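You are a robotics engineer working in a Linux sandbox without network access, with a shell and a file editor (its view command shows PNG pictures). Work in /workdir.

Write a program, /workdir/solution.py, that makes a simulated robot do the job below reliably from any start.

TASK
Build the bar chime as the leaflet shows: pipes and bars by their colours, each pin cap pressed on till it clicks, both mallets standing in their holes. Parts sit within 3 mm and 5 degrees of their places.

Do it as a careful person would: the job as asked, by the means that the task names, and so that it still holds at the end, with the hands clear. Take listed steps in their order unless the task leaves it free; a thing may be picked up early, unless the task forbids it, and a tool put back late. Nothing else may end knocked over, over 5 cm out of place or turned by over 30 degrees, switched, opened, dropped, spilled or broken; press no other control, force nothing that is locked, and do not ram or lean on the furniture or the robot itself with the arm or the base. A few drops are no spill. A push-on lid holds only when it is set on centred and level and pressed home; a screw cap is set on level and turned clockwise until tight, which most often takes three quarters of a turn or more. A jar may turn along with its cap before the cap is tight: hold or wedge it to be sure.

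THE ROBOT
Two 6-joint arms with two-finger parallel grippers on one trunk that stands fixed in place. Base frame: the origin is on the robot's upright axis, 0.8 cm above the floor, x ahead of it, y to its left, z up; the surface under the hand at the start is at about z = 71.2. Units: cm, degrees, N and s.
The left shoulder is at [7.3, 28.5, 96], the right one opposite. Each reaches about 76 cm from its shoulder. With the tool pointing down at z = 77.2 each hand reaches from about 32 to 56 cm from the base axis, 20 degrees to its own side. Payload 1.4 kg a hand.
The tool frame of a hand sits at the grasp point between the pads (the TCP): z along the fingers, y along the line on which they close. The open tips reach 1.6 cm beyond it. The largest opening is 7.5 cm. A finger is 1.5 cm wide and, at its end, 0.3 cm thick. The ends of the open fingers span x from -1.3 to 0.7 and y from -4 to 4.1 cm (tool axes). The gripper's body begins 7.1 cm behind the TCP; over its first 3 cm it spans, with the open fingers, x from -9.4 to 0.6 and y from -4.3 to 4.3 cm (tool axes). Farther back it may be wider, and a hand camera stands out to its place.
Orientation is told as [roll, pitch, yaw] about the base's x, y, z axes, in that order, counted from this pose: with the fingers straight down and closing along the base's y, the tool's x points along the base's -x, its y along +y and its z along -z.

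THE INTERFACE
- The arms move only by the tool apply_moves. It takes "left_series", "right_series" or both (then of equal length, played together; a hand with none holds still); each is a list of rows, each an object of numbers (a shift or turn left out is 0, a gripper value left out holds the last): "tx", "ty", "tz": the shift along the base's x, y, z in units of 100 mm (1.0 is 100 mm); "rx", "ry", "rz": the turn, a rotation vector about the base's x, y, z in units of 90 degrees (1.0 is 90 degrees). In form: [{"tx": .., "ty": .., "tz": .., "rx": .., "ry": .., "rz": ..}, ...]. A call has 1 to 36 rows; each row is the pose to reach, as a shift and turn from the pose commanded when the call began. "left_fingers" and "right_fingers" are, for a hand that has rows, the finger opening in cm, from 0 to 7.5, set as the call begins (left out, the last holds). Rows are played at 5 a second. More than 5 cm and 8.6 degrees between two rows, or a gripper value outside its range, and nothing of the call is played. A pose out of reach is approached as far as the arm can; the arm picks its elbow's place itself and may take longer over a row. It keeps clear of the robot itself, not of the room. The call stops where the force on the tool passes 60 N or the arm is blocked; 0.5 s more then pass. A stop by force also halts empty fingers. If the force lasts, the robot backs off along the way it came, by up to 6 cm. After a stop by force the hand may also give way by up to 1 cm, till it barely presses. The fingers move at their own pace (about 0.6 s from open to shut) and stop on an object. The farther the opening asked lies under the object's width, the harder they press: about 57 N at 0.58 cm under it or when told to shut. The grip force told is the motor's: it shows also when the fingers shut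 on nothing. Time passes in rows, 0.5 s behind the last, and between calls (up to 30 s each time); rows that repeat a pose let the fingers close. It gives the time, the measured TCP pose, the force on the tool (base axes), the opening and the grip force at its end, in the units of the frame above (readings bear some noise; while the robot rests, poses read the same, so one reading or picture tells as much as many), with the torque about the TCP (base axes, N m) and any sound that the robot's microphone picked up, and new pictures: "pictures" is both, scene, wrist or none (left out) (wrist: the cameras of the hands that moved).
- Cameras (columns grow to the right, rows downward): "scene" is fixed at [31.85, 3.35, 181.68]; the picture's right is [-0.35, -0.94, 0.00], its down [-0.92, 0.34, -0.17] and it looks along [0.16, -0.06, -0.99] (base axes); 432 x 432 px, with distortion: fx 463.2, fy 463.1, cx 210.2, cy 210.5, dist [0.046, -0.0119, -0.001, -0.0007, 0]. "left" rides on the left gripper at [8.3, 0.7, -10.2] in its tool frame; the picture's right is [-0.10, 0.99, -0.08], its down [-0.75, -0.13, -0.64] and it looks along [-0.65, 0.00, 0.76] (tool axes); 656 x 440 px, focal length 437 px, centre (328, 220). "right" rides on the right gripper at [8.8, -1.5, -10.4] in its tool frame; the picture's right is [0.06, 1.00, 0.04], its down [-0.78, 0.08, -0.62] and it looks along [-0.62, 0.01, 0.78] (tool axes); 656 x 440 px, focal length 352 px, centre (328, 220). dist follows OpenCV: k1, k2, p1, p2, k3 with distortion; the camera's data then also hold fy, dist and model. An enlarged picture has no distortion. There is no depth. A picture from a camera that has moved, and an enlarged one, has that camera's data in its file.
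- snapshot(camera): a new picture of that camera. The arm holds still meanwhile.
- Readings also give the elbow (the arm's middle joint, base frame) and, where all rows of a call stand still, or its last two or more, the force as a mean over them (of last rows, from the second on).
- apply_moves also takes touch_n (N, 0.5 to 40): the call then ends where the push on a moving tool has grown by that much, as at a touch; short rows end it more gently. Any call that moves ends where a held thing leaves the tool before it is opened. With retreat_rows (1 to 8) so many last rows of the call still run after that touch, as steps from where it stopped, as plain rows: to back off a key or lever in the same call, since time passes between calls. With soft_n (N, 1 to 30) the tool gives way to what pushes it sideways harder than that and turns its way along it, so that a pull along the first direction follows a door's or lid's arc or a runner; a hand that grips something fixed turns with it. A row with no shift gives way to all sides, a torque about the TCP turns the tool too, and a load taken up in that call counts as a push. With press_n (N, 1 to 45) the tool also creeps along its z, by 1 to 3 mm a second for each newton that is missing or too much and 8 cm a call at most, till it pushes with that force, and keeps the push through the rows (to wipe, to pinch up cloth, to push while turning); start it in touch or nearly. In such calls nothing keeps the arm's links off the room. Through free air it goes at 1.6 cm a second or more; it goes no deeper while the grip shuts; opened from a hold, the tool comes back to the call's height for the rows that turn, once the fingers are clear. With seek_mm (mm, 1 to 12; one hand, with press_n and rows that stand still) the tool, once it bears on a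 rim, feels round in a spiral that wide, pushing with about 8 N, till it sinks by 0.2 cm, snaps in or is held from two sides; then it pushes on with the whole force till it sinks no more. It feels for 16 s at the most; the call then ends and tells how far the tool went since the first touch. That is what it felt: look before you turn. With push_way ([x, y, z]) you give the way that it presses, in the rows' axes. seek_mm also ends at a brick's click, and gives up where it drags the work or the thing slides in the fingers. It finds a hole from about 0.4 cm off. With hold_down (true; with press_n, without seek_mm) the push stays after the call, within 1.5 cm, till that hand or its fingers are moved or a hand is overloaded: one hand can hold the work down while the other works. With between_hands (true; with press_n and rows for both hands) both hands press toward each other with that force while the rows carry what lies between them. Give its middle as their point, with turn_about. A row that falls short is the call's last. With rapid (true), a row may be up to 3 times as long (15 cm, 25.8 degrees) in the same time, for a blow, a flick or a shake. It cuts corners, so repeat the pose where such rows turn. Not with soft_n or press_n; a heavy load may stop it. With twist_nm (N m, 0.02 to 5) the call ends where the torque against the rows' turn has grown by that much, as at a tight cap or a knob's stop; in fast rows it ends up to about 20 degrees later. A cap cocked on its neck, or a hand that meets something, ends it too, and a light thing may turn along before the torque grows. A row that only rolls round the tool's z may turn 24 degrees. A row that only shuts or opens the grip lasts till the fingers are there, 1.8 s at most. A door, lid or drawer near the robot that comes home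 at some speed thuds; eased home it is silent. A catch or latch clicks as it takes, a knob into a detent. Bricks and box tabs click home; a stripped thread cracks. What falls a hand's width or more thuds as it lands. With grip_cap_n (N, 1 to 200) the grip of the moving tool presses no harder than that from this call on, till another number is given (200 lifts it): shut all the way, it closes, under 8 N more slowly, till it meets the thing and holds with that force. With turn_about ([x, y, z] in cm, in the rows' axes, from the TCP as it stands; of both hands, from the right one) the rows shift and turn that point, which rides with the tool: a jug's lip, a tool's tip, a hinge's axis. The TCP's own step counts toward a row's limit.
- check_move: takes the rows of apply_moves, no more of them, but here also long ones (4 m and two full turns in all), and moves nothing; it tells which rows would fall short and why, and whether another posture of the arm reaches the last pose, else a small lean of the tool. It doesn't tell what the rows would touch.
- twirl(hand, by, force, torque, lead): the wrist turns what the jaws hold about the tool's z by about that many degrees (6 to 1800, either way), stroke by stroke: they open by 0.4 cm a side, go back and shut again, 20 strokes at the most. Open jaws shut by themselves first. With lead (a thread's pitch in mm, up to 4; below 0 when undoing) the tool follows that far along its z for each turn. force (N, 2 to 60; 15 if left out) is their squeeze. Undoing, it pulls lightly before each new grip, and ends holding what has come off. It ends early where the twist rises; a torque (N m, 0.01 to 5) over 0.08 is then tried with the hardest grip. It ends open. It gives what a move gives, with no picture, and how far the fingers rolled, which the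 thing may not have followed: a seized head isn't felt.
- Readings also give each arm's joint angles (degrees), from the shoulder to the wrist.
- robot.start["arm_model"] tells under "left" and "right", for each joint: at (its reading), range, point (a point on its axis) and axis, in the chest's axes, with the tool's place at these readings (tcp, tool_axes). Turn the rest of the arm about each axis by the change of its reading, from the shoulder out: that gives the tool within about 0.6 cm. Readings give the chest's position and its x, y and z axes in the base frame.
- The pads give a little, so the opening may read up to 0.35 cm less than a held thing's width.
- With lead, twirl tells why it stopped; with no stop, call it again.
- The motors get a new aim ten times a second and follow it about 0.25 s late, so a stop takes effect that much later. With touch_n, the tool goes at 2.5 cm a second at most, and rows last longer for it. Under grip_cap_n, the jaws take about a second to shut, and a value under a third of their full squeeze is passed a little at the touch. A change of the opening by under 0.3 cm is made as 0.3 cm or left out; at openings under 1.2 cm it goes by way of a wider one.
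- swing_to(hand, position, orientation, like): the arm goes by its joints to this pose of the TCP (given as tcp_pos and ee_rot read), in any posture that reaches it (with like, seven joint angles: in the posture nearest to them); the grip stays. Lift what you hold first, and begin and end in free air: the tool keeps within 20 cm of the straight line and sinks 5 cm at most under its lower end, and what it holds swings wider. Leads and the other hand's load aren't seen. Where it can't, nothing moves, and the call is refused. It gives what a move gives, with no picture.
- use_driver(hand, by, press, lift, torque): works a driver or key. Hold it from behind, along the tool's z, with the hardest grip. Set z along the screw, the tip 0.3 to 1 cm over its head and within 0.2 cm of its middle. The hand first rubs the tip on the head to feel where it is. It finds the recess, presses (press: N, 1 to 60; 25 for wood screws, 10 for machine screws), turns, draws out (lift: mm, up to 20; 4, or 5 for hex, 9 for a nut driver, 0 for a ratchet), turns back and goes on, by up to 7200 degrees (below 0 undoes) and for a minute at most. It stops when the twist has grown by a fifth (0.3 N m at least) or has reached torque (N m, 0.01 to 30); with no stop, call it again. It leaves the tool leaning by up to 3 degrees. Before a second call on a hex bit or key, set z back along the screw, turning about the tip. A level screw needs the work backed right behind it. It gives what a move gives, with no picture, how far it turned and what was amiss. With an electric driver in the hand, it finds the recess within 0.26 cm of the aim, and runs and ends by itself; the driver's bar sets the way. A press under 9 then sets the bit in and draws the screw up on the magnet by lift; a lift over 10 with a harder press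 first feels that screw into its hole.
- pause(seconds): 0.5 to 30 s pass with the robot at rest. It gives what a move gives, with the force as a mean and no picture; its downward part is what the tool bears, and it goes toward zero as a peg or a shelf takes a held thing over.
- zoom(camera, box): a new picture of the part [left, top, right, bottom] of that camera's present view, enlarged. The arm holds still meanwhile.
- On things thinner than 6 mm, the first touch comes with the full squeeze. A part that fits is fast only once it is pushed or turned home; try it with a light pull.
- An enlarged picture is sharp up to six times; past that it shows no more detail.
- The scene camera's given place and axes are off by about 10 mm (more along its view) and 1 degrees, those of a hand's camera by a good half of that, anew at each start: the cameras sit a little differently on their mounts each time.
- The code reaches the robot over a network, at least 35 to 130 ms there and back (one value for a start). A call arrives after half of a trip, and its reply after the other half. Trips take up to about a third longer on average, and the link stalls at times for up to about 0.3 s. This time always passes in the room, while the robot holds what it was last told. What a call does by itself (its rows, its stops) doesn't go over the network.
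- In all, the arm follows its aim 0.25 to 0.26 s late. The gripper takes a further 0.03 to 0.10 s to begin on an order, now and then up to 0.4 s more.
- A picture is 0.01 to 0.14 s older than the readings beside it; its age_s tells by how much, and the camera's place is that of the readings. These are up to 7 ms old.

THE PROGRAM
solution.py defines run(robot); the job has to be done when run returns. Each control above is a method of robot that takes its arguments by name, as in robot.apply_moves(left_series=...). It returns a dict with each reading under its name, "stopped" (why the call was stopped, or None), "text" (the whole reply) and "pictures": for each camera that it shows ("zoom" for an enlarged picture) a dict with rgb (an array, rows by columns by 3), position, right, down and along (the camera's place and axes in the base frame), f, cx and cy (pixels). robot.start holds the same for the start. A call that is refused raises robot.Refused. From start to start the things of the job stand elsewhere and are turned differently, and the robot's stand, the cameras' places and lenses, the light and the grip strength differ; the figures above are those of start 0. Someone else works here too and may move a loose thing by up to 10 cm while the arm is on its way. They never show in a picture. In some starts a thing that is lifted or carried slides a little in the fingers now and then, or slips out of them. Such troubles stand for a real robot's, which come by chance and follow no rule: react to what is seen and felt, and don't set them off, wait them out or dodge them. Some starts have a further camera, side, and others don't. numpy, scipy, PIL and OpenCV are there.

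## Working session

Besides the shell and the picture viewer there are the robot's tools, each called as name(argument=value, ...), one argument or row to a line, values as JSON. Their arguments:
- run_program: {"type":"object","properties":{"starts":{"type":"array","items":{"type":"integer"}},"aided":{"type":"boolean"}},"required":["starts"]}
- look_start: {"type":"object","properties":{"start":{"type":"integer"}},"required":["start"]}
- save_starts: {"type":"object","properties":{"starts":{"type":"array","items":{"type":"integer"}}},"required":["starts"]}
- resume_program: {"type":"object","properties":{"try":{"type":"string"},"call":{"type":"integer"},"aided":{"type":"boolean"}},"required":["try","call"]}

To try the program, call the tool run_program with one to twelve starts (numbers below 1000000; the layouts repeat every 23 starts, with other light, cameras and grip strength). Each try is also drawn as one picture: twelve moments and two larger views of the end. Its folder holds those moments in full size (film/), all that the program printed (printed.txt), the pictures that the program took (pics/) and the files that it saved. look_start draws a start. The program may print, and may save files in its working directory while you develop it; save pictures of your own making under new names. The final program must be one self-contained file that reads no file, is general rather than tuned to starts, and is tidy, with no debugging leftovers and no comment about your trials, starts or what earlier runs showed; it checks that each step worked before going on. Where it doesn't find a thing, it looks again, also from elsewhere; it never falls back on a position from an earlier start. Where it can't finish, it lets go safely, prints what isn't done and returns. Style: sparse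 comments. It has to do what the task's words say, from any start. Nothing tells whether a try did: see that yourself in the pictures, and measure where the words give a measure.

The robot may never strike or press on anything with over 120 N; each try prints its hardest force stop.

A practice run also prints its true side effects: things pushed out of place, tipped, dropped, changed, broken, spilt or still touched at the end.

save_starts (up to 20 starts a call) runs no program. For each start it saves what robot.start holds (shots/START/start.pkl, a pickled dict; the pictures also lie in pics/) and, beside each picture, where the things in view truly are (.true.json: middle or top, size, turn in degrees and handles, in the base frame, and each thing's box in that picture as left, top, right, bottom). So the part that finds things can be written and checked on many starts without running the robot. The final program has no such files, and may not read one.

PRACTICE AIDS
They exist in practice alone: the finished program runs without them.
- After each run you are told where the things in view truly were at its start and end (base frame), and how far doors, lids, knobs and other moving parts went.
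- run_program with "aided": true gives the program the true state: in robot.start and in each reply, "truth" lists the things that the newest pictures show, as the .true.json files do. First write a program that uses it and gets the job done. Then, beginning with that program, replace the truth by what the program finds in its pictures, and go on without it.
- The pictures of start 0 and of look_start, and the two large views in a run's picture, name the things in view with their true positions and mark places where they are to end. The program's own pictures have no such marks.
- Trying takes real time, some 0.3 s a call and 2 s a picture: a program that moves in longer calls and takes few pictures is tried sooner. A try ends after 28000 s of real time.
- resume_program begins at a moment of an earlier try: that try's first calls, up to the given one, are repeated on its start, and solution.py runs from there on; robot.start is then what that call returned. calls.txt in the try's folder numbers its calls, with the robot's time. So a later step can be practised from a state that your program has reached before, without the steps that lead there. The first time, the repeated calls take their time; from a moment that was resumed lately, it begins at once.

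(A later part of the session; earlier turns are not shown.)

```bash
cd /workdir; cat dev/hook.py; cat dev/full.py; cat dev/w10.py; cat dev/s.py
```

```text
# ---- dev hooks
import pickle as _pk, time as _time, traceback as _tb
np.set_printoptions(precision=2,suppress=True,linewidth=200)
_print=print; LIMIT=1150
def print(*a,**k):
    with open('log.txt','a') as f: _print(*a,file=f,**k)
    if str(a[0]).startswith(('Not in','The bar','Stopped','calls','Traceback')): _print(*a)
_refine=refine; _ES=[]
def refine(u,*a):
    r=_refine(u,*a); _ES.append((u[0].T,r,[x.T for x in u],u)); del _ES[:-4]; return r
class Rec:
    """Records replies (without pixels) for offline replay."""
    def __init__(s,robot): s.first=0; s.r=robot; s.start=robot.start; s.Refused=robot.Refused; s.log=[]; s.keep('start',{},robot.start); s.t0=_time.time()
    def keep(s,name,kw,r):
        s.log.append((name,{k:v for k,v in kw.items() if 'series' not in k},{**r,'pictures':{c:{k:v for k,v in p.items() if k!='rgb'} for c,p in r.get('pictures',{}).items()}}))
    def __getattr__(s,name):
        def f(**kw):
            if len(s.log)>LIMIT: raise RuntimeError('dev call limit')
            r=getattr(s.r,name)(**kw); s.keep(name,kw,r)
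            if 'leant' in r.get('text','') or r.get('stopped') or r.get('heard') not in (None,'snap'): print('EVENT',now(),extra(r))
            return r
        return f
    def save(s): _pk.dump(s.log,open('rec.pkl','wb'))
_run=run
def run(robot):
    global REC
    REC=Rec(robot)
    if 'arm_model' in robot.start: _pk.dump(dict(robot.start),open('start.pkl','wb'))
    try: main(REC)
    except Exception: print(_tb.format_exc())
    REC.save(); print('calls',len(REC.log),'real',round(_time.time()-REC.t0),'cpu',round(_time.process_time()),'MB',__import__('resource').getrusage(0).ru_maxrss//1000)

def state(J):
    return dict(call=len(REC.log)-1+getattr(REC,'first',0),F=J.bench.T,s=J.bench.s,scene=J.scene,tints=getattr(J,'tints',None),
        parts=[(p.T,p.done,p.seat) for p in J.bench.parts],
        arms=[(a.bias,a.mount,a.aim,a.hold,a.load and J.bench.parts.index(a.load)) for a in J.arms])
def keep(J,name,**more):
    S=state(J); S.update(more); _pk.dump(S,open(f'st_{name}.pkl','wb')); print('kept',name,'call',S['call'])
def restore(robot,d,name):
    S=_pk.load(open(f'{d}/st_{name}.pkl','rb')); now=robot.start; robot.first=S['call']
    robot.start=_pk.load(open(sorted(__import__('glob').glob(f"/workdir/runs/*_start{d.split('start')[-1]}/start.pkl")or[f"/workdir/shots/{d.split('start')[-1]}/start.pkl"])[0],'rb'))
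    J=Job(robot); J.set_bench(S['F'],S['s']); J.scene=S['scene']; J.bench.unseen=[]
    if S.get('tints'): J.tints=S['tints']
    for p,v in zip(J.bench.parts,S['parts']):
        p.T,p.done,p.seat=v
        if p.seat is not None: p.seat=next((s for s in J.bench.pins+J.bench.holes if np.allclose(s,p.seat)),p.seat)
    if 'left_tcp_pos' not in now: now=robot.pause(seconds=0.5)
    for a,v in zip(J.arms,S['arms']):
        a.bias,a.mount,a.aim,a.hold,k=v; a.bias=np.r_[a.bias,0][:7]; a.load=None if k is None else J.bench.parts[k]; a.note(now)
    return J,S
def extra(r): return [l for l in r['text'].split('\n') if not l.startswith(('left_','right_','chest','time_s')) and 'joints allow' not in l]
def overlay(name,Es):
    views=list(dict.fromkeys(E.view for E in Es)); ims=[]
    for v in views:
        im=np.clip(v.rgb,0,255).astype(np.uint8).copy()
        for E in Es:
            if E.view is v:
                ok=(E.weight>.25)&(np.abs(E.errors())<1.5)
                for p,o in zip(E.pixels(),ok): cv2.circle(im,tuple(int(x) for x in np.round(p*16)),9,(0,255,255) if o else (255,0,255),-1,cv2.LINE_AA,4)
        ims.append(cv2.resize(im,(int(im.shape[1]*440/im.shape[0]),440)))
    cv2.imwrite(name+'.jpg',np.hstack(ims)[...,::-1])

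def now(): return len(REC.log)-1+REC.first
def wrap(cls,name):
    def deco(f):
        old=getattr(cls,name); setattr(cls,name,lambda *a,**k:f(old,*a,**k))
    return deco
@wrap(Job,'sight')
def _(old,J,arm,part,spread):
    point=J.bench.mouth(part)
    h=arm.hold; r=old(J,arm,part,spread); k=[i for i,e in enumerate(_ES) if e[0] is part.T][0]; _,J.Es,Ts,U=_ES[k]; [x.put(T) for x,T in zip(U,Ts)]; alt='ALT' if k and _ES[k-1][3][0].things[0] is part else ''; overlay(f'o{now():03d}',J.Es); f=(0,0,-part.length)
    print('   sight',now(),alt,[round(E.support(),2) for E in J.Es],'foot',carry(part.T,f)-point,'lean',np.degrees(part.T[:2,2]).round(1),'dhold',offset(arm.hold,h).round(1) if arm.load else '','lag',carry(arm.T@arm.hold,f)-carry(arm.true(arm.aim)@arm.hold,f))
    return r
@wrap(Job,'pick')
def _(old,J,move,part):
    k=int(np.abs(part.grips-move.grip).sum((1,2)).argmin()); T0=part.T
    print(now(),part.name,move.arm.side,list(itertools.product(part.tilts,part.shifts,part.bites))[k],'relay' if move.target is not None else '',move.arm.reply['time_s'])
    _pk.dump(state(J),open(f'st_{now()}.pkl','wb')); r=old(J,move,part)
    if move.arm.load: print('   moved',(part.T-T0)[:3,3],'width',round(move.arm.width-part.width,2),'hold',offset(move.arm.hold,inv(move.grip)))
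    return r
@wrap(Arm,'dip')
def _(old,a,*k):
    r=old(a,*k); print('   dip',k[1:3],*r); return r
@wrap(Job,'survey')
def _(old,J):
    old(J); B=J.bench
    print('SURVEY',now(),'; '.join(p.name[:3]+p.name.split()[-1][0]+(' ?' if p.T is None else ' %.0f,%.0f,%.1f'%tuple(carry(inv(B.T),p.T[:3,3]))+('' if p.T[2,2]>.995 else '^%.0f'%np.degrees(np.arccos(p.T[2,2])))) for p in B.parts if not p.done))
    keep(J,str(now()))
@wrap(Job,'locate')
def _(old,J,arm,part):
    _pk.dump(dict(state(J),arm=J.arms.index(arm),part=J.bench.parts.index(part),reads=[(a.read,a.width) for a in J.arms],k=len(REC.log)),open(f'lo_{now()}.pkl','wb'))
    return old(J,arm,part)
@wrap(Job,'sight')
def _(old,J,arm,part,spread):
    point=J.bench.mouth(part)
    _pk.dump(dict(state(J),arm=J.arms.index(arm),part=J.bench.parts.index(part),reads=[(a.read,a.width) for a in J.arms],k=len(REC.log),args=(point,spread),watching=J.watching),open(f'si_{now()}.pkl','wb'))
    return old(J,arm,part,spread)
@wrap(Arm,'press')
def _(old,a,T,p,F):
    k=len(REC.log)
    try: return old(a,T,p,F)
    finally: print('   press',a.side[0],round(np.degrees(np.arccos(-T[2,2]))),[(f,l[2].get('heard') or '',l[2]['stopped'] or '') for f,l in zip(F*3,REC.log[k:])],a.clicked)
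@wrap(Job,'advance')
def _(old,J):
    REC.save(); return old(J)
def main(robot):
    _run(robot)
"""stdin lines: tag  row xy x6  mallet xy x2  cap xy ...; argv1 = run (optional, to compare with the program's own measure)"""
import sys,re,pickle,glob,numpy as np
np.set_printoptions(precision=2,suppress=True,linewidth=190)
PX=np.array((5.259,4.968,4.680,4.316,4.054,3.736)); arr=lambda s:np.array([float(x) for x in s.split()])
for l in sys.stdin:
    t,*v=l.split(); c=np.array(v,float).reshape(-1,2)@[1,1j]; b,m,k=c[:6],c[6:8],c[8:]
    y=1j*(2.5-np.arange(6))*4.1; a,o=np.polyfit(y,b,1); P=y-PX; idx=np.abs(k[:,None]-(o+a*P)).argmin(1)
    a,o=np.polyfit(np.r_[y,P[idx]],np.r_[b,k],1,w=np.r_[[1]*6,[1.5]*len(k)]); H=np.array([4.935+13.535j,4.935-13.535j])
    off=(m-o-a*H)/(a/abs(a)); own=''
    if len(sys.argv)>1:
        d=f'/workdir/runs/{sys.argv[1]}_start{t}'; S=pickle.load(open(sorted(glob.glob(d+'/si_*.pkl'))[-1],'rb')); R=S['F'][:2,:2]
        M=re.findall(r'foot \[(.*?)\] lean \[(.*?)\]',open(d+'/log.txt').read())[-2:][::-1]
        own=np.array([((arr(f)[:2]+8.6*S['s']*np.radians(arr(n)))@R)@[1,1j] for f,n in M]); own=f"own {own} s {S['s']:.3f}"
    print(t,'s',round(abs(a),3),'row',np.abs(b-o-a*y).max().round(2),'mallets',np.abs(off),off,own)
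import sys,re,glob
for d in sorted(glob.glob(f'/workdir/runs/{sys.argv[1]}*'),key=lambda d:int(d.split('start')[-1])):
    out=[]; 
    for l in open(d+'/log.txt'):
        m=re.match(r'(\d+) (.*) (left|right) \((-?\d+), (\S+), (\S+)\) (relay)?',l)
        if m: w=m[2].split(); out.append(f"{m[1]}:{(w[0][0] if w[0] not in('pin','mallet') else '')+w[-1][0].upper()}{m[3][0]}{m[4]}"+('>' if m[7] else ''))
        elif l.startswith('   dip (1.2'): out[-1]+='.'
        elif l.startswith('   press'): f=re.findall(r"\((\d+), '(\w*)'",l); out[-1]+='!'+next((a for a,b in f if b),'T' if 'True' in l else 'no')
        elif ' ALT ' in l: out[-1]+='~'
        elif l.startswith('Looking'): out.append('['+l[15:].strip().replace('the ','')+']')
        elif l.startswith(('EVENT','Stopped','Traceback')): out.append('{'+l.strip()[:150]+'}')
        elif l.startswith(('The bar','Not in')): out.append('OK' if l[0]=='T' else 'FAIL')
    seen={}; res=[]
    for o in out:
        k=re.sub(r'^\d+:','',o); seen[k]=seen.get(k,0)+1
        if seen[k]<=3 or '.' in k and k[0]!='[': res.append(o)
    print(d.split('/')[-1],*res)
```

```bash
cd /workdir; ./build.sh dev/hook.py dev/full.py; python -c "import ast;ast.parse(open('solution.py').read())"; cp -r src dev/src_045; cat src/5_plan.py src/6_eyes.py
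```

```text
# ---------------------------------------------------------------- planning

SLACK, RISE, CLEAR = 0.55, 3.2, 1.3
Move = namedtuple("Move", "arm grip pick place target")


class Planner:
    """Chooses grips, ways and viewpoints that the arms reach without touching anything."""

    def __init__(self, bench, arms):
        self.bench, self.arms, self.margin, self.failed = bench, arms, 0.0, []

    def other(self, arm):
        return self.arms[arm is self.arms[0]]

    def apart(self, arm, spheres, others):
        """The least gap between an arm's spheres and the other arm at any of the poses others."""
        other = self.other(arm)
        centres, radii = other.spheres(np.array(others), other.width)
        few = (radii > 1) | (np.arange(len(radii)) % 6 == 0)
        mine = (spheres[1] > 1) | (np.arange(len(spheres[1])) % 6 == 0)
        own = spheres[0][..., mine, :]
        gaps = cdist(own.reshape(-1, 3), centres[:, few].reshape(-1, 3)) - np.tile(radii[few], len(others))
        return (gaps.min(1).reshape(own.shape[:-1]) - spheres[1][mine]).min(-1)

    def clearance(self, arm, T, width, most=2.0):
        spheres, other = arm.spheres(T, width), self.other(arm)
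        things = self.bench.gaps(*spheres, arm.load, most + self.margin).min(-1)
        return np.minimum(things, self.apart(arm, spheres, [other.true(other.aim)]) - 2) - self.margin

    def way_out(self, arm, T, width):
        """The lowest pose straight over T that is well clear of things."""
        poses = np.array([raised(T, h) for h in np.arange(0, 14, 0.5)])
        poses = poses[:max(np.argmax(np.r_[arm.leeway(poses) < 0.5, True]), 1)]
        gaps = np.maximum(self.clearance(arm, poses, width), -0.5 - self.margin)
        gaps = gaps[:np.argmax(np.r_[gaps < min(gaps[0], 0.3) - 0.2, True])]
        return poses[np.argmax(np.minimum(gaps, CLEAR))]

    def route(self, arm, goal, width, clear=CLEAR):
        """Rows from the arm's present aim to goal."""
        start = arm.true(arm.aim)
        ends = [self.way_out(arm, T, width) for T in (start, goal)]
        first, last = arm.inverse(np.array(ends))
        bases = arm.forward([first, last, (first + last) / 2])
        lifted = arm.inverse(np.array([raised(T, h) for T in bases for h in (0, 3, 6, 10, 15, 21)]))
        drawn_in = [(heading, *posture, *wrist) for heading, *_ in lifted[::6]
                    for posture in ((0, 90, 55), (-35, 125, 65), (-20, 80, 50)) for wrist in (first[4:], last[4:])]
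        tipped = [q - (0, angle, 0, 0, 0, 0) for q in lifted[[0, 1, 6, 7, 12]] for angle in (8, 18, 32)]
        turned = [q - (angle, tip, 0, 0, 0, 0) for q in (first, last) for angle in (-12, 12) for tip in (3, 16)]
        stops = arm.forward(np.vstack([lifted, drawn_in, tipped, turned]))
        stops = stops[arm.leeway(stops) > 0.5]
        stops = np.concatenate([ends, stops[self.clearance(arm, stops, width) > clear]])
        q, places = arm.inverse(stops), stops[:, :3, 3]
        lengths = cdist(places, places) + 0.25 * cdist(q, q) + 6
        least = self.clearance(arm, stops[:2], width) - 0.15

        @functools.cache
        def free(a, b):
            T = arm.forward(np.linspace(q[a], q[b], int(lengths[a, b] / 1.2)))
            needed = np.minimum((least + 0.1 * cdist(T[:, :3, 3], places[:2])).min(1), clear)
            return (self.clearance(arm, T, width) > needed).all()

        while True:
            before, path = dijkstra(lengths, indices=1, return_predecessors=True)[1], [0]
            if before[0] < 0 and clear == CLEAR:
                return self.route(arm, goal, width, CLEAR / 2)
            if before[0] < 0:
                raise Trouble(f"no free way for the {arm.side} arm")
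            while path[-1] != 1:
                path.append(before[path[-1]])
            blocked = next((leg for leg in zip(path, path[1:]) if not free(*leg)), None)
            if blocked is None:
                break
            lengths[blocked[::-1]] = 0
        rows = arm.line(start, ends[0], 1.5) if ends[0][2, 3] > start[2, 3] else []
        for a, b in zip(path, path[1:]):
            rows += arm.sweep(stops[a], stops[b])
        return rows + (arm.line(ends[1], goal, 1.5) if ends[1][2, 3] > goal[2, 3] else [])

    def berth(self, arm, eye=None):
        """The folded pose that is farthest from the other arm, or that hides the least from a camera at eye."""
        headings = np.arange(30, -91, -10)
        poses = arm.forward([(heading, *FOLDED) for heading in headings])
        centres, radii = arm.spheres(poses, 7.5)
        merit = np.minimum.accumulate(self.bench.room.gaps(centres, radii, 2 + self.margin).min(-1))
        if eye is not None:
            ahead = (centres - eye) @ unit(self.bench.area() - eye).T
            hides = np.sum((centres - eye) ** 2, -1)[..., None] - ahead ** 2 < (radii[:, None] + 2) ** 2
            merit -= hides.any(1).mean(1)
        return poses[np.argmax(merit - np.abs(headings + 30) / 1e4)]

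    def viewpoints(self, arm, point, distances, elevations):
        """Free tool poses from which the hand's camera looks at point."""
        poses = []
        for distance, elevation, yaw in itertools.product(distances, elevations, range(-120, 121, 12)):
            R = facing(yaw, 63 - elevation)
            eye = point - distance * facing(yaw, 90 - elevation)[:, 2]
            poses.append(pose(eye - R @ arm.mount[:3, 3], R))
        poses = np.array(poses)
        poses = poses[arm.leeway(poses) > 5]
        room = self.bench.gaps(*arm.spheres(poses, 7.5), None, 4 + self.margin).min(-1)
        return poses[room > 3 + self.margin]

    def lookout(self, holder, T, point):
        """A pose from which the other hand sees point from the side while the holder goes down to T."""
        arm = self.other(holder)
        poses = self.viewpoints(arm, point, (24, 30, 37, 45, 54, 64), (14, 22, 32, 45))
        if len(poses):
            poses = poses[self.apart(arm, arm.spheres(poses, 7.5), [T, raised(holder.T, 2)]) > 4.5]
        if not len(poses):
            raise Trouble("no place to look from")
        eyes = (poses @ arm.mount)[:, :3, 3]
        ring = point + [(x, y, 0.6) for x in (-0.5, 0.5) for y in (-0.5, 0.5)]
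        lines = np.linspace(ring, eyes[:, None], 70, axis=2)[:, :, 3:]
        blockers = self.bench.bodies(holder.load) + [holder.hand()]
        seen = np.all([body.gaps(lines, 0.0, 1).min(-1) > 0.1 for body in blockers], axis=0).mean(1)
        sideways = np.abs(unit(eyes - point) @ T[:3, 1])
        stretch = np.linalg.norm(poses[:, :3, 3] - arm.base, axis=1)
        travel = np.linalg.norm(poses[:, :3, 3] - arm.T[:3, 3], axis=1)
        distance = np.linalg.norm(eyes - point, axis=1)
        return poses[np.argmax(3 * seen + 3 * np.minimum(sideways, 0.8) - (2 * stretch + 2 * distance + travel) / 100)]

    def pushes(self, point):
        """Arms and tool poses with the shut fingertips on point, those that strain the joints least first."""
        found = []
        for arm, tilt in itertools.product(self.arms, (10, 17, 24, 31, 38, 45)):
            T = pose(point, facing(np.degrees(np.arctan2(*(point - arm.base)[1::-1])), tilt)) @ pose(-TIP)
            if min(arm.leeway(T), arm.leeway(raised(T, RISE))) > 2:
                found.append((np.abs(arm.pushing(T, TIP, 1) - arm.joints(T)).sum(), arm, T))
        if not found:
            raise Trouble("no fingertip gets there")
        return [push[1:] for push in sorted(found, key=lambda push: push[0])]

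    def stroke(self, bar):
        """An arm, a tool pose at the upper edge of a bar that stands on its edge, and the freer way to push it."""
        strokes = []
        for x, side in itertools.product((0, -4, 4), (1, -1)):
            way = 2.2 * side * unit(bar.T[:3, 2] * [1, 1, 0])
            fallen = carry(bar.T, bar.spheres[:, :3] * [1, 0, 0]) + way - UP * 0.8
            room = np.sum(self.bench.gaps(fallen, 0.4, bar, 1.5))
            with suppress(Trouble):
                for arm, T in self.pushes(carry(bar.T, (x, 0, 0)) + UP * 0.5):
                    spheres = arm.spheres(np.array([pose(k * way) @ T for k in (-1, 0, 1)]), 0)
                    gap = self.bench.gaps(*spheres, bar, 0.8).min()
                    if gap > 0.1:
                        strokes.append((room + gap - abs(x) / 20, arm, T, way))
        if not strokes:
            self.bench.misses.append((bar.name, bar.T[:3, 3]))
            raise Trouble(f"no hand gets to the {bar.name}")
        return max(strokes, key=lambda stroke: stroke[0])[1:]

    def stances(self, part, T, shifts=(UP * RISE,), picking=False):
        """For each arm and grip: the cost of holding the part at T and the best tool pose for it.

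        The hand also has to get to these shifts from there. When picking, its camera should see the part, and
        it may lean sideways by a skew; the part then turns into the fingers as they shut.
        """
        turns = np.array(list(itertools.product(part.spins, (0, -7, 7, -14, 14) if picking else (0,))))
        tools = np.array([spun(T, spin) @ pose(R=turn((skew, 0, 0))) for spin, skew in turns])[:, None] @ part.grips
        costs, chosen, above = [], [], shifts[-1] * UP
        passed = np.unique([0 * UP, above / 2, above, *shifts[-2:]], axis=0)
        graze = 0.9 if self.bench.times_missed(part, T) else 0.4
        for arm in self.arms:
            leeway = np.minimum(arm.leeway(tools), arm.leeway(pose(shifts[-1]) @ tools))
            q = arm.joints(tools)
            cost = (np.maximum(9 - leeway, 0) / 6) ** 2 + ((q[..., 4] - 90) / 70) ** 2 + (q[..., 5] / 120) ** 2
            cost += abs(turns[:, 1:]) / 3
            cost[(leeway < 1) | (tools[..., 2, 2] > 0.1)] = np.inf
            for shift in passed:
                possible = np.isfinite(cost)
                spheres = arm.spheres(pose(shift) @ tools[possible], part.width + 2 * SLACK, loaded=False)
                gaps = self.bench.gaps(*spheres, part, 1.0)
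                tight = np.sum((1 - gaps) ** 2 + 25 * np.maximum(0.1 - gaps, 0), -1)
                cost[possible] += np.where(gaps.min(-1) > -graze, (2 - shift.any()) * tight, np.inf)
            if picking:
                sight_lines = np.linspace(T[:3, 3], (raised(tools, RISE) @ arm.mount)[..., :3, 3], 16, axis=-2)
                cost += 3 * (self.bench.frame.gaps(sight_lines[..., 2:, :], 0.4, 1).min(-1) < 0)
            costs.append(cost.min(0))
            chosen.append(tools[cost.argmin(0), np.arange(len(part.grips))])
        return np.array(costs), np.array(chosen)

    def stopovers(self, part, rests, count):
        """Free spots on the mat, near both arms, where the part can be put down and gripped anew."""
        bench = self.bench
        points = carry(bench.T, [(x, y, bench.mat_z - bench.deck_z)
                                 for x in np.arange(-22, 6, 1.5) for y in np.arange(-39, 40, 1.5)])
        points = points[bench.off_mat(points) < -2]
        far = cdist(points[:, :2], [arm.base[:2] for arm in self.arms]).max(1)
        spots = []
        for R, height in rests:
            centres = points[:, None] + part.spheres[:, :3] @ R.T + UP * height
            level = centres * [1, 1, 0] + UP * (bench.mat_z + 0.5)
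            things = [b for b in bench.bodies(part) if b not in (bench.board, bench.room)]
            things.append(Body(bench.board.solids[1:], bench.T))
            room = np.min([b.gaps(level, part.spheres[:, 3], 4.0).min(-1) for b in things], axis=0)
            merit = np.where((room > 1) & (bench.off_mat(centres).max(-1) < 3), room - far / 4, -np.inf)
            for _ in range(count):
                best = merit.argmax()
                if np.isfinite(merit[best]):
                    spots.append(pose(points[best] + UP * height, R))
                    merit[np.linalg.norm(points - points[best], axis=1) < 5] = -np.inf
        return spots

    def way_down(self, arm):
        """A move that puts what the arm holds down on the mat."""
        part, side = arm.load, self.arms.index(arm)
        grip = np.abs(part.grips - inv(arm.hold)).sum((1, 2)).argmin()
        for rests in (part.set_downs[:1], part.set_downs[1:]):
            tables = [(*self.stances(part, T), T) for T in self.stopovers(part, rests, 5)]
            for costs, tools, T in sorted(tables, key=lambda table: table[0][side, grip]):
                if np.isfinite(costs[side, grip]):
                    return Move(arm, part.grips[grip], None, tools[side, grip], T)
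        raise Trouble(f"no room to put the {part.name} down")

    def next_move(self, part):
        """The first move of the cheapest way to the part's seat, by stopovers if need be."""
        seat = raised(self.bench.T @ part.seat, part.drop)
        places = [part.T, seat]
        tables = [self.stances(part, part.T, self.bench.lift_off(part), picking=True),
                  self.stances(part, seat, [UP * (part.entry - part.drop + 2.6)])]
        grip_costs = np.tile(part.grip_costs + 1.5, (2, 1))
        for k, move in enumerate(self.failed):
            likeness = np.maximum(part.grips[:, :3, 2] @ move.grip[:3, 2], 0) ** 30
            grip_costs[self.arms.index(move.arm)] += 4 * k * likeness
        for rests, count, enough in (([], 0, 7), (part.set_downs[:1], 5, 16), (part.set_downs[1:], 2, 30),
                                     (part.set_downs, 12, 0)):
            spots = self.stopovers(part, rests, count)
            places += spots
            tables += [self.stances(part, T) for T in spots]
            costs = np.array([cost for cost, _ in tables])
            legs = costs[:, None] + costs[None] + grip_costs
            total, before = dijkstra(legs.min((2, 3)), indices=1, return_predecessors=True)
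            if total[0] < enough:
                break
        if not np.isfinite(total[0]):
            self.bench.misses.append((part.name, part.T[:3, 3]))
            raise Trouble(f"no grip reaches the {part.name}")
        then = before[0]
        side, grip = np.unravel_index(legs[0, then].argmin(), costs.shape[1:])
        return Move(self.arms[side], part.grips[grip], tables[0][1][side, grip], tables[then][1][side, grip],
                    None if then == 1 else places[then])


# ---------------------------------------------------------------- looking

SEARCHED = ((-14, -28), (-28, -28), (-17, 0), (-14, 28), (-28, 0), (-28, 28), (4, 28), (4, -28), (-4, 0), (12, 0))


def slid(T, tool, part):
    """Poses to which a part at T may have slid and turned between the fingers."""
    rng = np.random.default_rng(0)
    sizes = (0.25, 0.1, 0.25, 0.6, 10, 0) if isinstance(part, Mallet) else (0.8, 0.1, 0.6, 0.5, 10, 0.5)
    steps = rng.normal(size=(8000, 6)) * sizes * rng.uniform(0.2, 1, (8000, 1))
    poses = np.tile(T, (len(steps), 1, 1))
    poses[:, :3, 3] += steps[:, :3] @ tool[:3, :3].T
    poses[:, :3, :3] = turn(steps[:, 3:] @ tool[:3, :3].T) @ T[:3, :3]
    return poses


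class Eyes:
    """Takes the pictures, calibrates arms and cameras against the frame, and keeps the bench up to date."""

    def __init__(self, robot):
        self.robot, self.setbacks = robot, (Trouble, robot.Refused, ValueError, IndexError)
        self.arms = [Arm(robot, "left"), Arm(robot, "right")]
        self.bench = self.plan = self.scene = None
        self.watching = False

    def set_bench(self, T, s):
        self.bench = Bench(T, s)
        self.plan = Planner(self.bench, self.arms)

    def picture(self, camera):
        return View(self.robot.snapshot(camera=camera)["pictures"][camera])

    def enlarged(self, camera, box):
        return View(self.robot.zoom(camera=camera, box=[int(round(edge)) for edge in box])["pictures"]["zoom"])

    def close_up(self, camera, T, point, span):
        """A picture about span (cm) high round point, from the camera at T."""
        whole = View(self.robot.start["pictures"][camera])
        whole.T = T
        half = whole.size / 2 * np.clip(span * whole.scale(point) / whole.size[1], 1 / 6, 1)
        middle = np.clip(whole.project(point), half, whole.size - half)
        narrow = half[1] < 0.45 * whole.size[1]
        view = self.enlarged(camera, np.r_[middle - half, middle + half]) if narrow else self.picture(camera)
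        view.T = T
        return view

    def look(self, arm, point=UP, span=1e6):
        return self.close_up(arm.side, arm.T @ arm.mount, point, span)

    def hands(self):
        return [arm.hand() for arm in self.arms]

    def travel(self, arm, T, width=None):
        arm.run(self.plan.route(arm, T, max(width or 0, arm.width)), width)

    def park(self, arm, eye=None):
        T = self.plan.berth(arm, eye)
        if np.abs(offset(T, arm.T)).max() > 4:
            self.travel(arm, T)

    def park_both(self, eye=None):
        for arm in self.arms * 2:
            with suppress(*self.setbacks):
                self.park(arm, eye)

    def reach(self, arm, T, width=None):
        """Travels to T, after the other arm has made way if it has to."""
        other = self.plan.other(arm)
        way = arm.forward(np.linspace(arm.inverse(arm.T), arm.inverse(T), 8))
        if self.plan.apart(other, other.spheres(other.T, 7.5), [*way, raised(T, -6)]) < 6:
            self.park(other)
        self.travel(arm, T, width)

    def find_bench(self):
        """The frame's rough pose and size, from the fixed cameras."""
        for camera in [name for name in ("scene", "side", "scene") if name in self.robot.start["pictures"]]:
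            view = self.picture(camera)
            frame = Body(frame_solids(1), find_frame(view)[1])
            view = self.close_up(camera, view.told, frame.T[:3, 3], 36)
            aim_roughly(view, frame, [], 20, (-2, 0, 2), (-0.04, 0, 0.04))
            edge_sets = refine([Unknown([view], loose((2, 2, 5), 2))], lambda: [Edges(view, frame, [])], (8, 5, 3, 2))
            if support(edge_sets)[0] > 0.55:
                T, eye = view.told @ inv(view.T) @ frame.T, view.told[:3, 3]
                s = (eye[2] - ROUGH_DECK_Z) / (eye[2] - T[2, 3])
                return self.set_bench(pose(eye + s * (T[:3, 3] - eye), turn(UP * rotvec(T)[2])), s)
        raise Trouble("the frame is not to be seen")

    def fit_mount(self, arm, shots):
        """Finds where the camera sits on the hand, from the fingers in its pictures."""
        pairs = [(view, Body(hand_solids(width), pose())) for view, width, _ in shots]
        views, fits = [view for view, _ in pairs], []
        for first, hand in pairs[:3]:
            first.T = views[0].T = arm.mount
            mount = Unknown(views, loose((0.4, 0.4, 0.6), 0.35))
            aim_roughly(first, hand, [], 48, zooms=np.linspace(-0.1, 0.1, 5))
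            mount.put(first.T)
            edge_sets = refine([mount], lambda: [Edges(view, body, []) for view, body in pairs], (12, 8, 5, 3, 2))
            fits.append((support(edge_sets)[0], mount.T))
        share, T = max(fits, key=lambda f: f[0])
        if share < 0.6:
            raise Trouble(f"the {arm.side} fingers are not to be seen")
        arm.mount = T

    def sight_frame(self, arm):
        """Looks at the frame from different postures; gives their readings and the frame as the hand saw it."""
        bench, shots, sightings = self.bench, [], []
        points = carry(bench.T, [(-3, y, 0) for y in (-8, 0, 8)])
        poses = np.concatenate([self.plan.viewpoints(arm, p, (20, 27, 35, 44), (20, 33, 47, 62)) for p in points])
        poses = poses[self.plan.clearance(arm, poses, 7.5, 3) > 2.9]
        postures = arm.inverse(poses) * [1.5, 1, 1, 1, 1, 0.7]
        chosen = [cdist(postures, postures).sum(1).argmin()]
        for _ in range(6):
            chosen.append((cdist(postures, postures[chosen]).min(1) - 2 * poses[:, 2, 3]).argmax())
        for width in (7.5, 4.5, 6, 3, 1.5, 2.2, 3.8):
            k = min(chosen, key=lambda k: np.abs(arm.inverse(poses[k]) - arm.inverse(arm.T)).max())
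            chosen.remove(k)
            self.travel(arm, poses[k], width)
            arm.fingers(width)
            shots.append((self.look(arm), arm.width, arm.read))
        self.fit_mount(arm, shots)
        for view, width, read in shots:
            view.T, hand = arm.true(read) @ arm.mount, Body(hand_solids(width), arm.true(read))
            camera = Unknown([view], loose(2, 3))
            aim_roughly(view, bench.frame, [hand], 110, (-6, -3, 0, 3, 6), np.linspace(-0.1, 0.1, 5))

            def edges():
                hand.T = view.T @ inv(arm.mount)
                return [Edges(view, bench.frame, [hand, bench.board])]

            share, count = support(refine([camera], edges, (12, 8, 5, 3, 2)))
            if share > 0.65 and count > 400:
                sightings.append((arm, read, inv(view.T) @ bench.T))
        if len(sightings) < 4:
            raise Trouble(f"the {arm.side} hand doesn't see the frame")
        return sightings

    def calibrate(self):
        """Fits the arms' biases and the frame's pose and size to what the hands see."""
        sightings, rough = [], self.bench
        self.plan.margin = 2.0
        for arm in self.arms:
            sightings += self.sight_frame(arm)
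            self.park(arm)

        def errors(x):
            frame, found = nudged(rough.T, np.r_[x[:3], 0, 0, x[3]]), [x[5:], x[4:5] / 0.05]
            self.arms[0].bias, self.arms[1].bias = x[5:].reshape(2, 7) @ BIASES
            for arm, read, seen in sightings:
                T = arm.true(read) @ arm.mount @ pose(seen[:3, 3] * (1 + x[4]), seen[:3, :3])
                found.append(offset(T, frame) / [0.1, 0.1, 0.1, 0.2, 0.2, 0.2])
            return np.concatenate(found)

        x = least_squares(errors, np.zeros(19), loss="soft_l1", f_scale=2).x
        self.arms[0].bias, self.arms[1].bias = x[5:].reshape(2, 7) @ BIASES
        self.set_bench(nudged(rough.T, np.r_[x[:3], 0, 0, x[3]]), rough.s * (1 + x[4]))

    def overview(self):
        """The scene camera's picture, sharpened over the work area and lined up with the frame."""
        bench, view = self.bench, self.picture("scene")
        area = view.project(bench.area())
        n = int(np.ceil(12 / view.scale(bench.T[:3, 3])))
        side = view.size // n
        cells = np.unique((area[view.inside(area)] // side).clip(0, n - 1), axis=0)
        view.sharpen([self.enlarged("scene", np.r_[corner, corner + side + 4])
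                      for corner in (cells * side - 2).clip(0, view.size - side - 4)])
        bodies = bench.bodies() + self.hands()
        view.T = view.told if self.scene is None else self.scene
        aim_roughly(view, bench.frame, bodies, 90, (-3, 0, 3), (-0.03, 0, 0.03))
        refine([Unknown([view], loose(3, 3))], lambda: [Edges(view, bench.frame, bodies)], (10, 6, 3, 2))
        edge_sets = refine([Unknown([view], loose(1, 1))],
                           lambda: [Edges(view, body, bodies) for body in (bench.frame, bench.board)], (4, 2, 2))
        if self.scene is None:
            self.scene = view.T
        step = offset(self.scene @ inv(view.T) @ bench.T, bench.T) * [1, 1, 0, 0, 0, 1]
        if support(edge_sets)[0] > 0.5 and np.abs(step / [1, 1, 1, 1, 1, 3]).max() > 0.2:
            bench.shift(step)
        view.T = self.scene
        return view

    def survey(self):
        """Finds all loose parts afresh from above, and with the hands while a tall one or the next one is missing."""
        bench = self.bench
        self.park_both(np.array(self.robot.start["pictures"]["scene"]["position"]))
        bench.forget()
        bench.search(self.overview(), self.hands())
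        for x, y in SEARCHED:
            if missing(bench.pipes + bench.mallets + [bench.next_part()]):
                with suppress(Trouble):
                    self.search_near(carry(bench.T, (x, y, bench.mat_z - bench.deck_z)))
        if bench.next_part().T is None:
            bench.misses = []
            raise Trouble(f"the {bench.next_part().name} is not to be found")

    def search_near(self, point):
        arm = self.arms[int(point[1] < 0)]
        poses = self.plan.viewpoints(arm, point, (28, 34, 42), (35, 50, 63, 75))
        if len(poses):
            eyes = (poses @ arm.mount)[:, :3, 3]
            merit = unit(eyes - point)[:, 2] - np.linalg.norm(eyes - point, axis=1) / 60
            self.reach(arm, poses[np.argmax(merit - np.abs(arm.inverse(poses)[:, 5]) / 300)], 7.5)
            arm.fingers(7.5)
            self.bench.search(self.look(arm), self.hands())

    def locate(self, arm, part):
        """Finds a loose part with the hand's camera, about where it is thought to lie."""
        bench, hands = self.bench, self.hands()
        view = self.look(arm, part.T[:3, 3], 4 + 2.5 * np.linalg.norm(part.high - part.low))
        if isinstance(part, Cap):
            share, T = bench.fit_cap(view, part, hands)
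        else:
            share, T = bench.best_fit(view, part, part.variants(), 1.3, hands)
        found = share > 0.6
        if found and isinstance(part, Pipe):  # any pipe would fit the hole
            errors = bench.hue_errors(view, part, T, hands)[part.colour:]
            found = errors[0] < errors.min() + 0.07 + 0.02 * len(self.plan.failed)
        if not found:
            bench.misses.append((part.name, part.T[:3, 3]))
            raise Trouble(f"the {part.name} is not where it was")
        part.T = T

    def watch(self, holder, T, point):
        """Sends the other hand to look at point from the side, if it can get there."""
        try:
            self.travel(self.plan.other(holder), self.plan.lookout(holder, T, point))
            self.watching = True
        except Trouble:
            self.watching = False

    def sight(self, arm, part, spread):
        """Measures a part over the frame from this hand and from the side; gives how well it fits."""
        bench, hands, other = self.bench, self.hands(), self.plan.other(arm)
        hand, bodies, point = hands[self.arms.index(arm)], bench.bodies() + hands, bench.mouth(part)
        middle, span = (point + part.T[:3, 3]) / 2, 7.5 + 0.9 * np.max(part.high - part.low)
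        views = [self.look(arm, middle, span)]
        if self.watching:
            views.append(self.look(other, middle, span))
        if not self.watching or isinstance(part, Mallet):
            views.append(self.close_up("scene", self.scene, middle, span + 8))
        # a mere speck of the frame is too easily mistaken
        anchors = [(view, bench.frame) for view in views if len(Edges(view, bench.frame, bodies).points) >= 20]
        subjects = [(view, part) for view in views] + anchors

        def edges(pairs):
            hand.T = views[0].T @ inv(arm.mount)
            return [Edges(view, body, bodies, limit=500) for view, body in pairs]

        cameras = [Unknown([view], loose(0.3, 0.5)) for view in views]
        for view in views:
            aim_roughly(view, bench.frame, bodies, 0.8 * view.scale(point))
        refine(cameras, lambda: edges(anchors), (6, 3))
        expected, eyes = hand.T @ arm.hold if arm.load else part.T, [view.T for view in views]

        def fit(start):
            part.T = start
            for camera, T in zip(cameras, eyes):
                camera.put(T)
            edge_sets = refine([Unknown([part], spread)] + cameras, lambda: edges(subjects), (10, 7, 4, 3, 2))
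            return support(edge_sets[:len(views)])[0], part.T, inv(hand.T) @ part.T

        fits = [fit(expected)]
        if fits[0][0] < 0.85:
            part.T, poses = expected, slid(expected, hand.T, part)
            scores = sum(Edges(view, part, bodies, limit=90).agreement(poses, 1 + int(view.scale(point) / 14))
                         for view in views)
            fits += [fit(poses[k]) for k in np.argsort(-scores)[:2]]
        share, part.T, arm.hold = max(fits, key=lambda f: f[0] + 0.04 * (f is fits[0]))
        return share
```

run_program(
  starts=[144,63,126,116,146],
)

```text
start 144: the program ran to its end; ended at 1364 s after 681 calls; force stops 0; side effects: none; picture: runs/045_start144/film.png
truly, at the start (base frame, cm): red collared pipe middle [44.2, 4.8, 78.1], turned 146.0 degrees; red tone bar middle [22.4, 42.9, 75.7], turned -57.0 degrees; orange collared pipe middle [54.5, -10.2, 77.7], turned -59.0 degrees; orange tone bar middle [16.2, 52.4, 75.7], turned -57.0 degrees; yellow collared pipe middle [51.3, 8.8, 77.3], turned -8.0 degrees; yellow tone bar middle [25.5, 38.2, 75.7], turned -57.0 degrees; green collared pipe middle [57.6, -2.8, 76.8], turned 152.0 degrees; green tone bar middle [19.3, 47.7, 75.7], turned -57.0 degrees; blue collared pipe middle [63.2, -7.6, 76.5], turned -30.0 degrees; blue tone bar middle [36.3, 19.2, 75.7], turned -140.0 degrees; purple collared pipe middle [49.2, -2.2, 76.1], turned 115.0 degrees; purple tone bar middle [29.5, 19.3, 75.7], turned -152.0 degrees; chime mallet middle [60.7, 7.6, 83.1], turned -57.0 degrees; chime mallet middle [65.5, 0.3, 83.1], turned -57.0 degrees; pin cap middle [33.6, 1.4, 73.7], turned 154.0 degrees; pin cap middle [37.2, -1.5, 73.7], turned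 -53.0 degrees
truly, at the end (base frame, cm): red collared pipe middle [42.4, 37.2, 79.8], turned -169.0 degrees; red tone bar middle [42.3, 37.3, 84.3], turned -57.0 degrees; orange collared pipe middle [44.7, 33.8, 80.2], turned -40.0 degrees; orange tone bar middle [44.6, 33.8, 84.3], turned -57.0 degrees; yellow collared pipe middle [47.0, 30.3, 80.6], turned 58.0 degrees; yellow tone bar middle [46.9, 30.3, 84.3], turned -57.0 degrees; green collared pipe middle [49.3, 26.8, 81.1], turned 142.0 degrees; green tone bar middle [49.3, 26.8, 84.3], turned -57.0 degrees; blue collared pipe middle [51.5, 23.3, 81.4], turned 18.0 degrees; blue tone bar middle [51.6, 23.3, 84.3], turned -57.0 degrees; purple collared pipe middle [53.8, 19.7, 81.7], turned 135.0 degrees; purple tone bar middle [53.9, 19.8, 84.3], turned -57.0 degrees; chime mallet middle [44.7, 42.8, 88.2], turned -12.0 degrees; chime mallet middle [60.1, 19.8, 88.2], turned -44.0 degrees; pin cap middle [37.9, 34.3, 85.4], turned -158.0 degrees; pin cap middle [40.4, 31.0, 85.4], turned 80.0 degrees
The bar chime is built.
calls 682 real 2000 cpu 229 MB 354

start 63: the program ran to its end; ended at 1273 s after 651 calls; force stops 0; side effects: none; picture: runs/045_start63/film.png
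truly, at the start (base frame, cm): red collared pipe middle [41.9, -11.8, 77.7], turned 16.0 degrees; red tone bar middle [33.0, 34.0, 75.4], turned -76.0 degrees; orange collared pipe middle [50.8, -10.6, 77.2], turned 71.0 degrees; orange tone bar middle [30.3, 44.4, 75.4], turned -76.0 degrees; yellow collared pipe middle [53.3, -16.5, 76.9], turned -120.0 degrees; yellow tone bar middle [34.3, 28.7, 75.4], turned -76.0 degrees; green collared pipe middle [45.0, -17.9, 76.4], turned 146.0 degrees; green tone bar middle [31.6, 39.2, 75.4], turned -76.0 degrees; blue collared pipe middle [51.3, -26.7, 76.1], turned -2.0 degrees; blue tone bar middle [38.6, 9.6, 75.4], turned 14.0 degrees; purple collared pipe middle [47.7, -22.4, 75.7], turned -128.0 degrees; purple tone bar middle [32.2, 10.3, 75.4], turned -166.0 degrees; chime mallet middle [56.4, -9.8, 82.5], turned -76.0 degrees; chime mallet middle [58.4, -17.9, 82.5], turned -76.0 degrees; pin cap middle [28.5, -9.4, 73.4], turned 62.0 degrees; pin cap middle [32.9, -11.8, 73.4], turned 8.0 degrees
truly, at the end (base frame, cm): red collared pipe middle [49.1, 22.5, 79.2], turned 45.0 degrees; red tone bar middle [49.1, 22.5, 83.6], turned -76.0 degrees; orange collared pipe middle [50.1, 18.6, 79.7], turned 56.0 degrees; orange tone bar middle [50.2, 18.7, 83.6], turned -76.0 degrees; yellow collared pipe middle [51.2, 14.8, 80.0], turned -75.0 degrees; yellow tone bar middle [51.1, 14.7, 83.6], turned -76.0 degrees; green collared pipe middle [52.1, 10.9, 80.5], turned 145.0 degrees; green tone bar middle [52.1, 10.9, 83.6], turned -76.0 degrees; blue collared pipe middle [53.1, 6.9, 80.8], turned 66.0 degrees; blue tone bar middle [53.1, 6.9, 83.6], turned -76.0 degrees; purple tone bar middle [54.0, 3.0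, 83.6], turned 104.0 degrees; chime mallet middle [53.1, 26.7, 87.3], turned -33.0 degrees; chime mallet middle [59.5, 1.1, 87.3], turned -61.0 degrees; pin cap middle [44.2, 21.3, 84.7], turned 106.0 degrees; pin cap middle [46.7, 13.6, 84.7], turned -173.0 degrees; pin cap middle [45.5, 17.4, 84.7], turned -179.0 degrees
The bar chime is built.
calls 652 real 1933 cpu 174 MB 325

start 126: the program ran to its end; ended at 1311 s after 642 calls; force stops 0; side effects: none; picture: runs/045_start126/film.png
truly, at the start (base frame, cm): red collared pipe middle [54.8, -7.4, 76.1], turned -67.0 degrees; red tone bar middle [27.4, 32.6, 73.8], turned -59.0 degrees; orange collared pipe middle [61.0, -12.4, 75.7], turned -17.0 degrees; orange tone bar middle [21.9, 41.9, 73.8], turned -59.0 degrees; yellow collared pipe middle [58.6, -18.5, 75.3], turned -115.0 degrees; yellow tone bar middle [30.2, 28.0, 73.8], turned -59.0 degrees; green collared pipe middle [47.7, -8.1, 74.9], turned 60.0 degrees; green tone bar middle [24.7, 37.3, 73.8], turned -59.0 degrees; blue collared pipe middle [54.3, -14.2, 74.6], turned 122.0 degrees; blue tone bar middle [38.3, 10.9, 73.8], turned -158.0 degrees; purple collared pipe middle [63.5, -15.7, 74.2], turned -102.0 degrees; purple tone bar middle [35.5, 5.6, 73.8], turned -158.0 degrees; chime mallet middle [62.6, -2.8, 80.9], turned -59.0 degrees; chime mallet middle [66.8, -10.0, 80.9], turned -59.0 degrees; pin cap middle [37.5, -10.4, 71.9], turned -145.0 degrees; pin cap middle [43.7, -11.4, 73.2], turned -177.0 degrees
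truly, at the end (base frame, cm): red collared pipe middle [46.3, 26.3, 77.7], turned -21.0 degrees; red tone bar middle [46.4, 26.3, 82.0], turned -59.0 degrees; orange collared pipe middle [48.4, 22.9, 78.1], turned -18.0 degrees; orange tone bar middle [48.4, 22.9, 82.0], turned -59.0 degrees; yellow collared pipe middle [50.4, 19.5, 78.5], turned -83.0 degrees; yellow tone bar middle [50.5, 19.6, 82.0], turned -59.0 degrees; green collared pipe middle [52.4, 16.0, 79.0], turned 76.0 degrees; green tone bar middle [52.4, 15.9, 82.0], turned 120.0 degrees; blue collared pipe middle [54.5, 12.6, 79.2], turned 153.0 degrees; blue tone bar middle [54.5, 12.6, 82.0], turned -59.0 degrees; purple collared pipe middle [56.5, 9.1, 79.6], turned -85.0 degrees; purple tone bar middle [56.5, 9.0, 82.0], turned -59.0 degrees; chime mallet middle [48.9, 31.6, 85.8], turned -37.0 degrees; chime mallet middle [62.2, 8.8, 85.8], turned -44.0 degrees; pin cap middle [41.9, 23.7, 83.1], turned -116.0 degrees; pin cap middle [44.2, 20.4, 83.1], turned -130.0 degrees
The bar chime is built.
calls 643 real 1996 cpu 176 MB 277

start 116: the program ran to its end; ended at 1403 s after 704 calls; force stops 0; side effects: none; picture: runs/045_start116/film.png
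truly, at the start (base frame, cm): red collared pipe middle [46.1, -18.8, 76.3], turned 72.0 degrees; red tone bar middle [42.0, 34.2, 73.9], turned -90.0 degrees; orange collared pipe middle [49.1, -28.6, 75.8], turned -24.0 degrees; orange tone bar middle [42.0, 45.7, 73.9], turned -90.0 degrees; yellow collared pipe middle [52.8, -11.3, 75.4], turned 1.0 degrees; yellow tone bar middle [41.9, 28.5, 73.9], turned -90.0 degrees; green collared pipe middle [39.9, -21.3, 74.9], turned 30.0 degrees; green tone bar middle [42.0, 40.0, 73.9], turned -90.0 degrees; blue collared pipe middle [43.5, -24.2, 74.7], turned -110.0 degrees; blue tone bar middle [40.9, 6.4, 73.9], turned 180.0 degrees; purple collared pipe middle [45.9, -7.6, 74.3], turned -105.0 degrees; purple tone bar middle [35.7, 7.2, 73.9], turned 176.0 degrees; chime mallet middle [54.6, -16.9, 81.4], turned -90.0 degrees; chime mallet middle [54.5, -25.7, 81.4], turned -90.0 degrees; pin cap middle [30.4, -4.1, 71.8], turned -16.0 degrees; pin cap middle [35.5, -6.1, 73.2], turned 59.0 degrees
truly, at the end (base frame, cm): red collared pipe middle [55.7, 18.3, 77.9], turned 101.0 degrees; red tone bar middle [55.6, 18.4, 82.5], turned -90.0 degrees; orange collared pipe middle [55.7, 14.1, 78.4], turned 5.0 degrees; orange tone bar middle [55.6, 14.0, 82.5], turned -90.0 degrees; yellow collared pipe middle [55.7, 9.9, 78.8], turned 1.0 degrees; yellow tone bar middle [55.5, 9.9, 82.5], turned -90.0 degrees; green collared pipe middle [55.7, 5.6, 79.3], turned 57.0 degrees; green tone bar middle [55.6, 5.7, 82.5], turned -90.0 degrees; blue collared pipe middle [55.6, 1.4, 79.6], turned -66.0 degrees; blue tone bar middle [55.5, 1.4, 82.5], turned 90.0 degrees; purple collared pipe middle [55.6, -2.9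, 80.0], turned -90.0 degrees; purple tone bar middle [55.5, -2.9, 82.5], turned 90.0 degrees; chime mallet middle [60.7, 21.8, 86.5], turned -60.0 degrees; chime mallet middle [60.9, -6.2, 86.5], turned -45.0 degrees; pin cap middle [50.5, 14.1, 83.7], turned 134.0 degrees; pin cap middle [50.2, 18.3, 83.7], turned 90.0 degrees
The bar chime is built.
calls 705 real 2198 cpu 194 MB 334

start 146: the program ran to its end; ended at 1582 s after 737 calls; force stops 0; side effects: none; picture: runs/045_start146/film.png
truly, at the start (base frame, cm): red collared pipe middle [49.1, -14.0, 76.3], turned -3.0 degrees; red tone bar middle [39.3, 32.4, 73.9], turned -86.0 degrees; orange collared pipe middle [49.9, -31.2, 75.8], turned 51.0 degrees; orange tone bar middle [38.6, 43.9, 73.9], turned -86.0 degrees; yellow collared pipe middle [43.5, -19.9, 75.4], turned 29.0 degrees; yellow tone bar middle [39.7, 26.6, 73.9], turned -86.0 degrees; green collared pipe middle [46.5, -24.5, 74.9], turned 117.0 degrees; green tone bar middle [39.0, 38.1, 73.9], turned -86.0 degrees; blue collared pipe middle [40.3, -17.1, 74.6], turned 85.0 degrees; blue tone bar middle [36.0, 5.1, 73.9], turned -173.0 degrees; purple collared pipe middle [43.4, -27.6, 74.2], turned -175.0 degrees; purple tone bar middle [40.2, 5.2, 73.9], turned -171.0 degrees; chime mallet middle [55.6, -18.2, 81.4], turned -86.0 degrees; chime mallet middle [56.2, -27.1, 81.4], turned -86.0 degrees; pin cap middle [30.4, -4.4, 71.7], turned 54.0 degrees; pin cap middle [34.6, -7.9, 73.2], turned -176.0 degrees
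truly, at the end (base frame, cm): red collared pipe middle [53.4, 17.0, 78.0], turned 33.0 degrees; red tone bar middle [53.4, 17.0, 82.6], turned -86.0 degrees; orange collared pipe middle [53.8, 12.8, 78.4], turned 84.0 degrees; orange tone bar middle [53.7, 12.8, 82.6], turned -86.0 degrees; yellow collared pipe middle [54.0, 8.5, 78.8], turned 34.0 degrees; yellow tone bar middle [54.1, 8.5, 82.6], turned -85.0 degrees; green collared pipe middle [54.3, 4.3, 79.3], turned 167.0 degrees; green tone bar middle [54.3, 4.2, 82.6], turned -86.0 degrees; blue collared pipe middle [54.6, 0.0, 79.6], turned 103.0 degrees; blue tone bar middle [54.7, 0.0, 82.6], turned 94.0 degrees; purple collared pipe middle [54.9, -4.3, 80.0], turned -129.0 degrees; purple tone bar middle [54.9, -4.2, 82.6], turned 94.0 degrees; chime mallet middle [58.3, 20.8, 86.6], turned -54.0 degrees; chime mallet middle [60.3, -7.3, 86.6], turned -71.0 degrees; pin cap middle [48.6, 12.4, 83.8], turned -74.0 degrees; pin cap middle [48.0, 16.7, 83.8], turned -124.0 degrees
The bar chime is built.
calls 738 real 2567 cpu 268 MB 531
```

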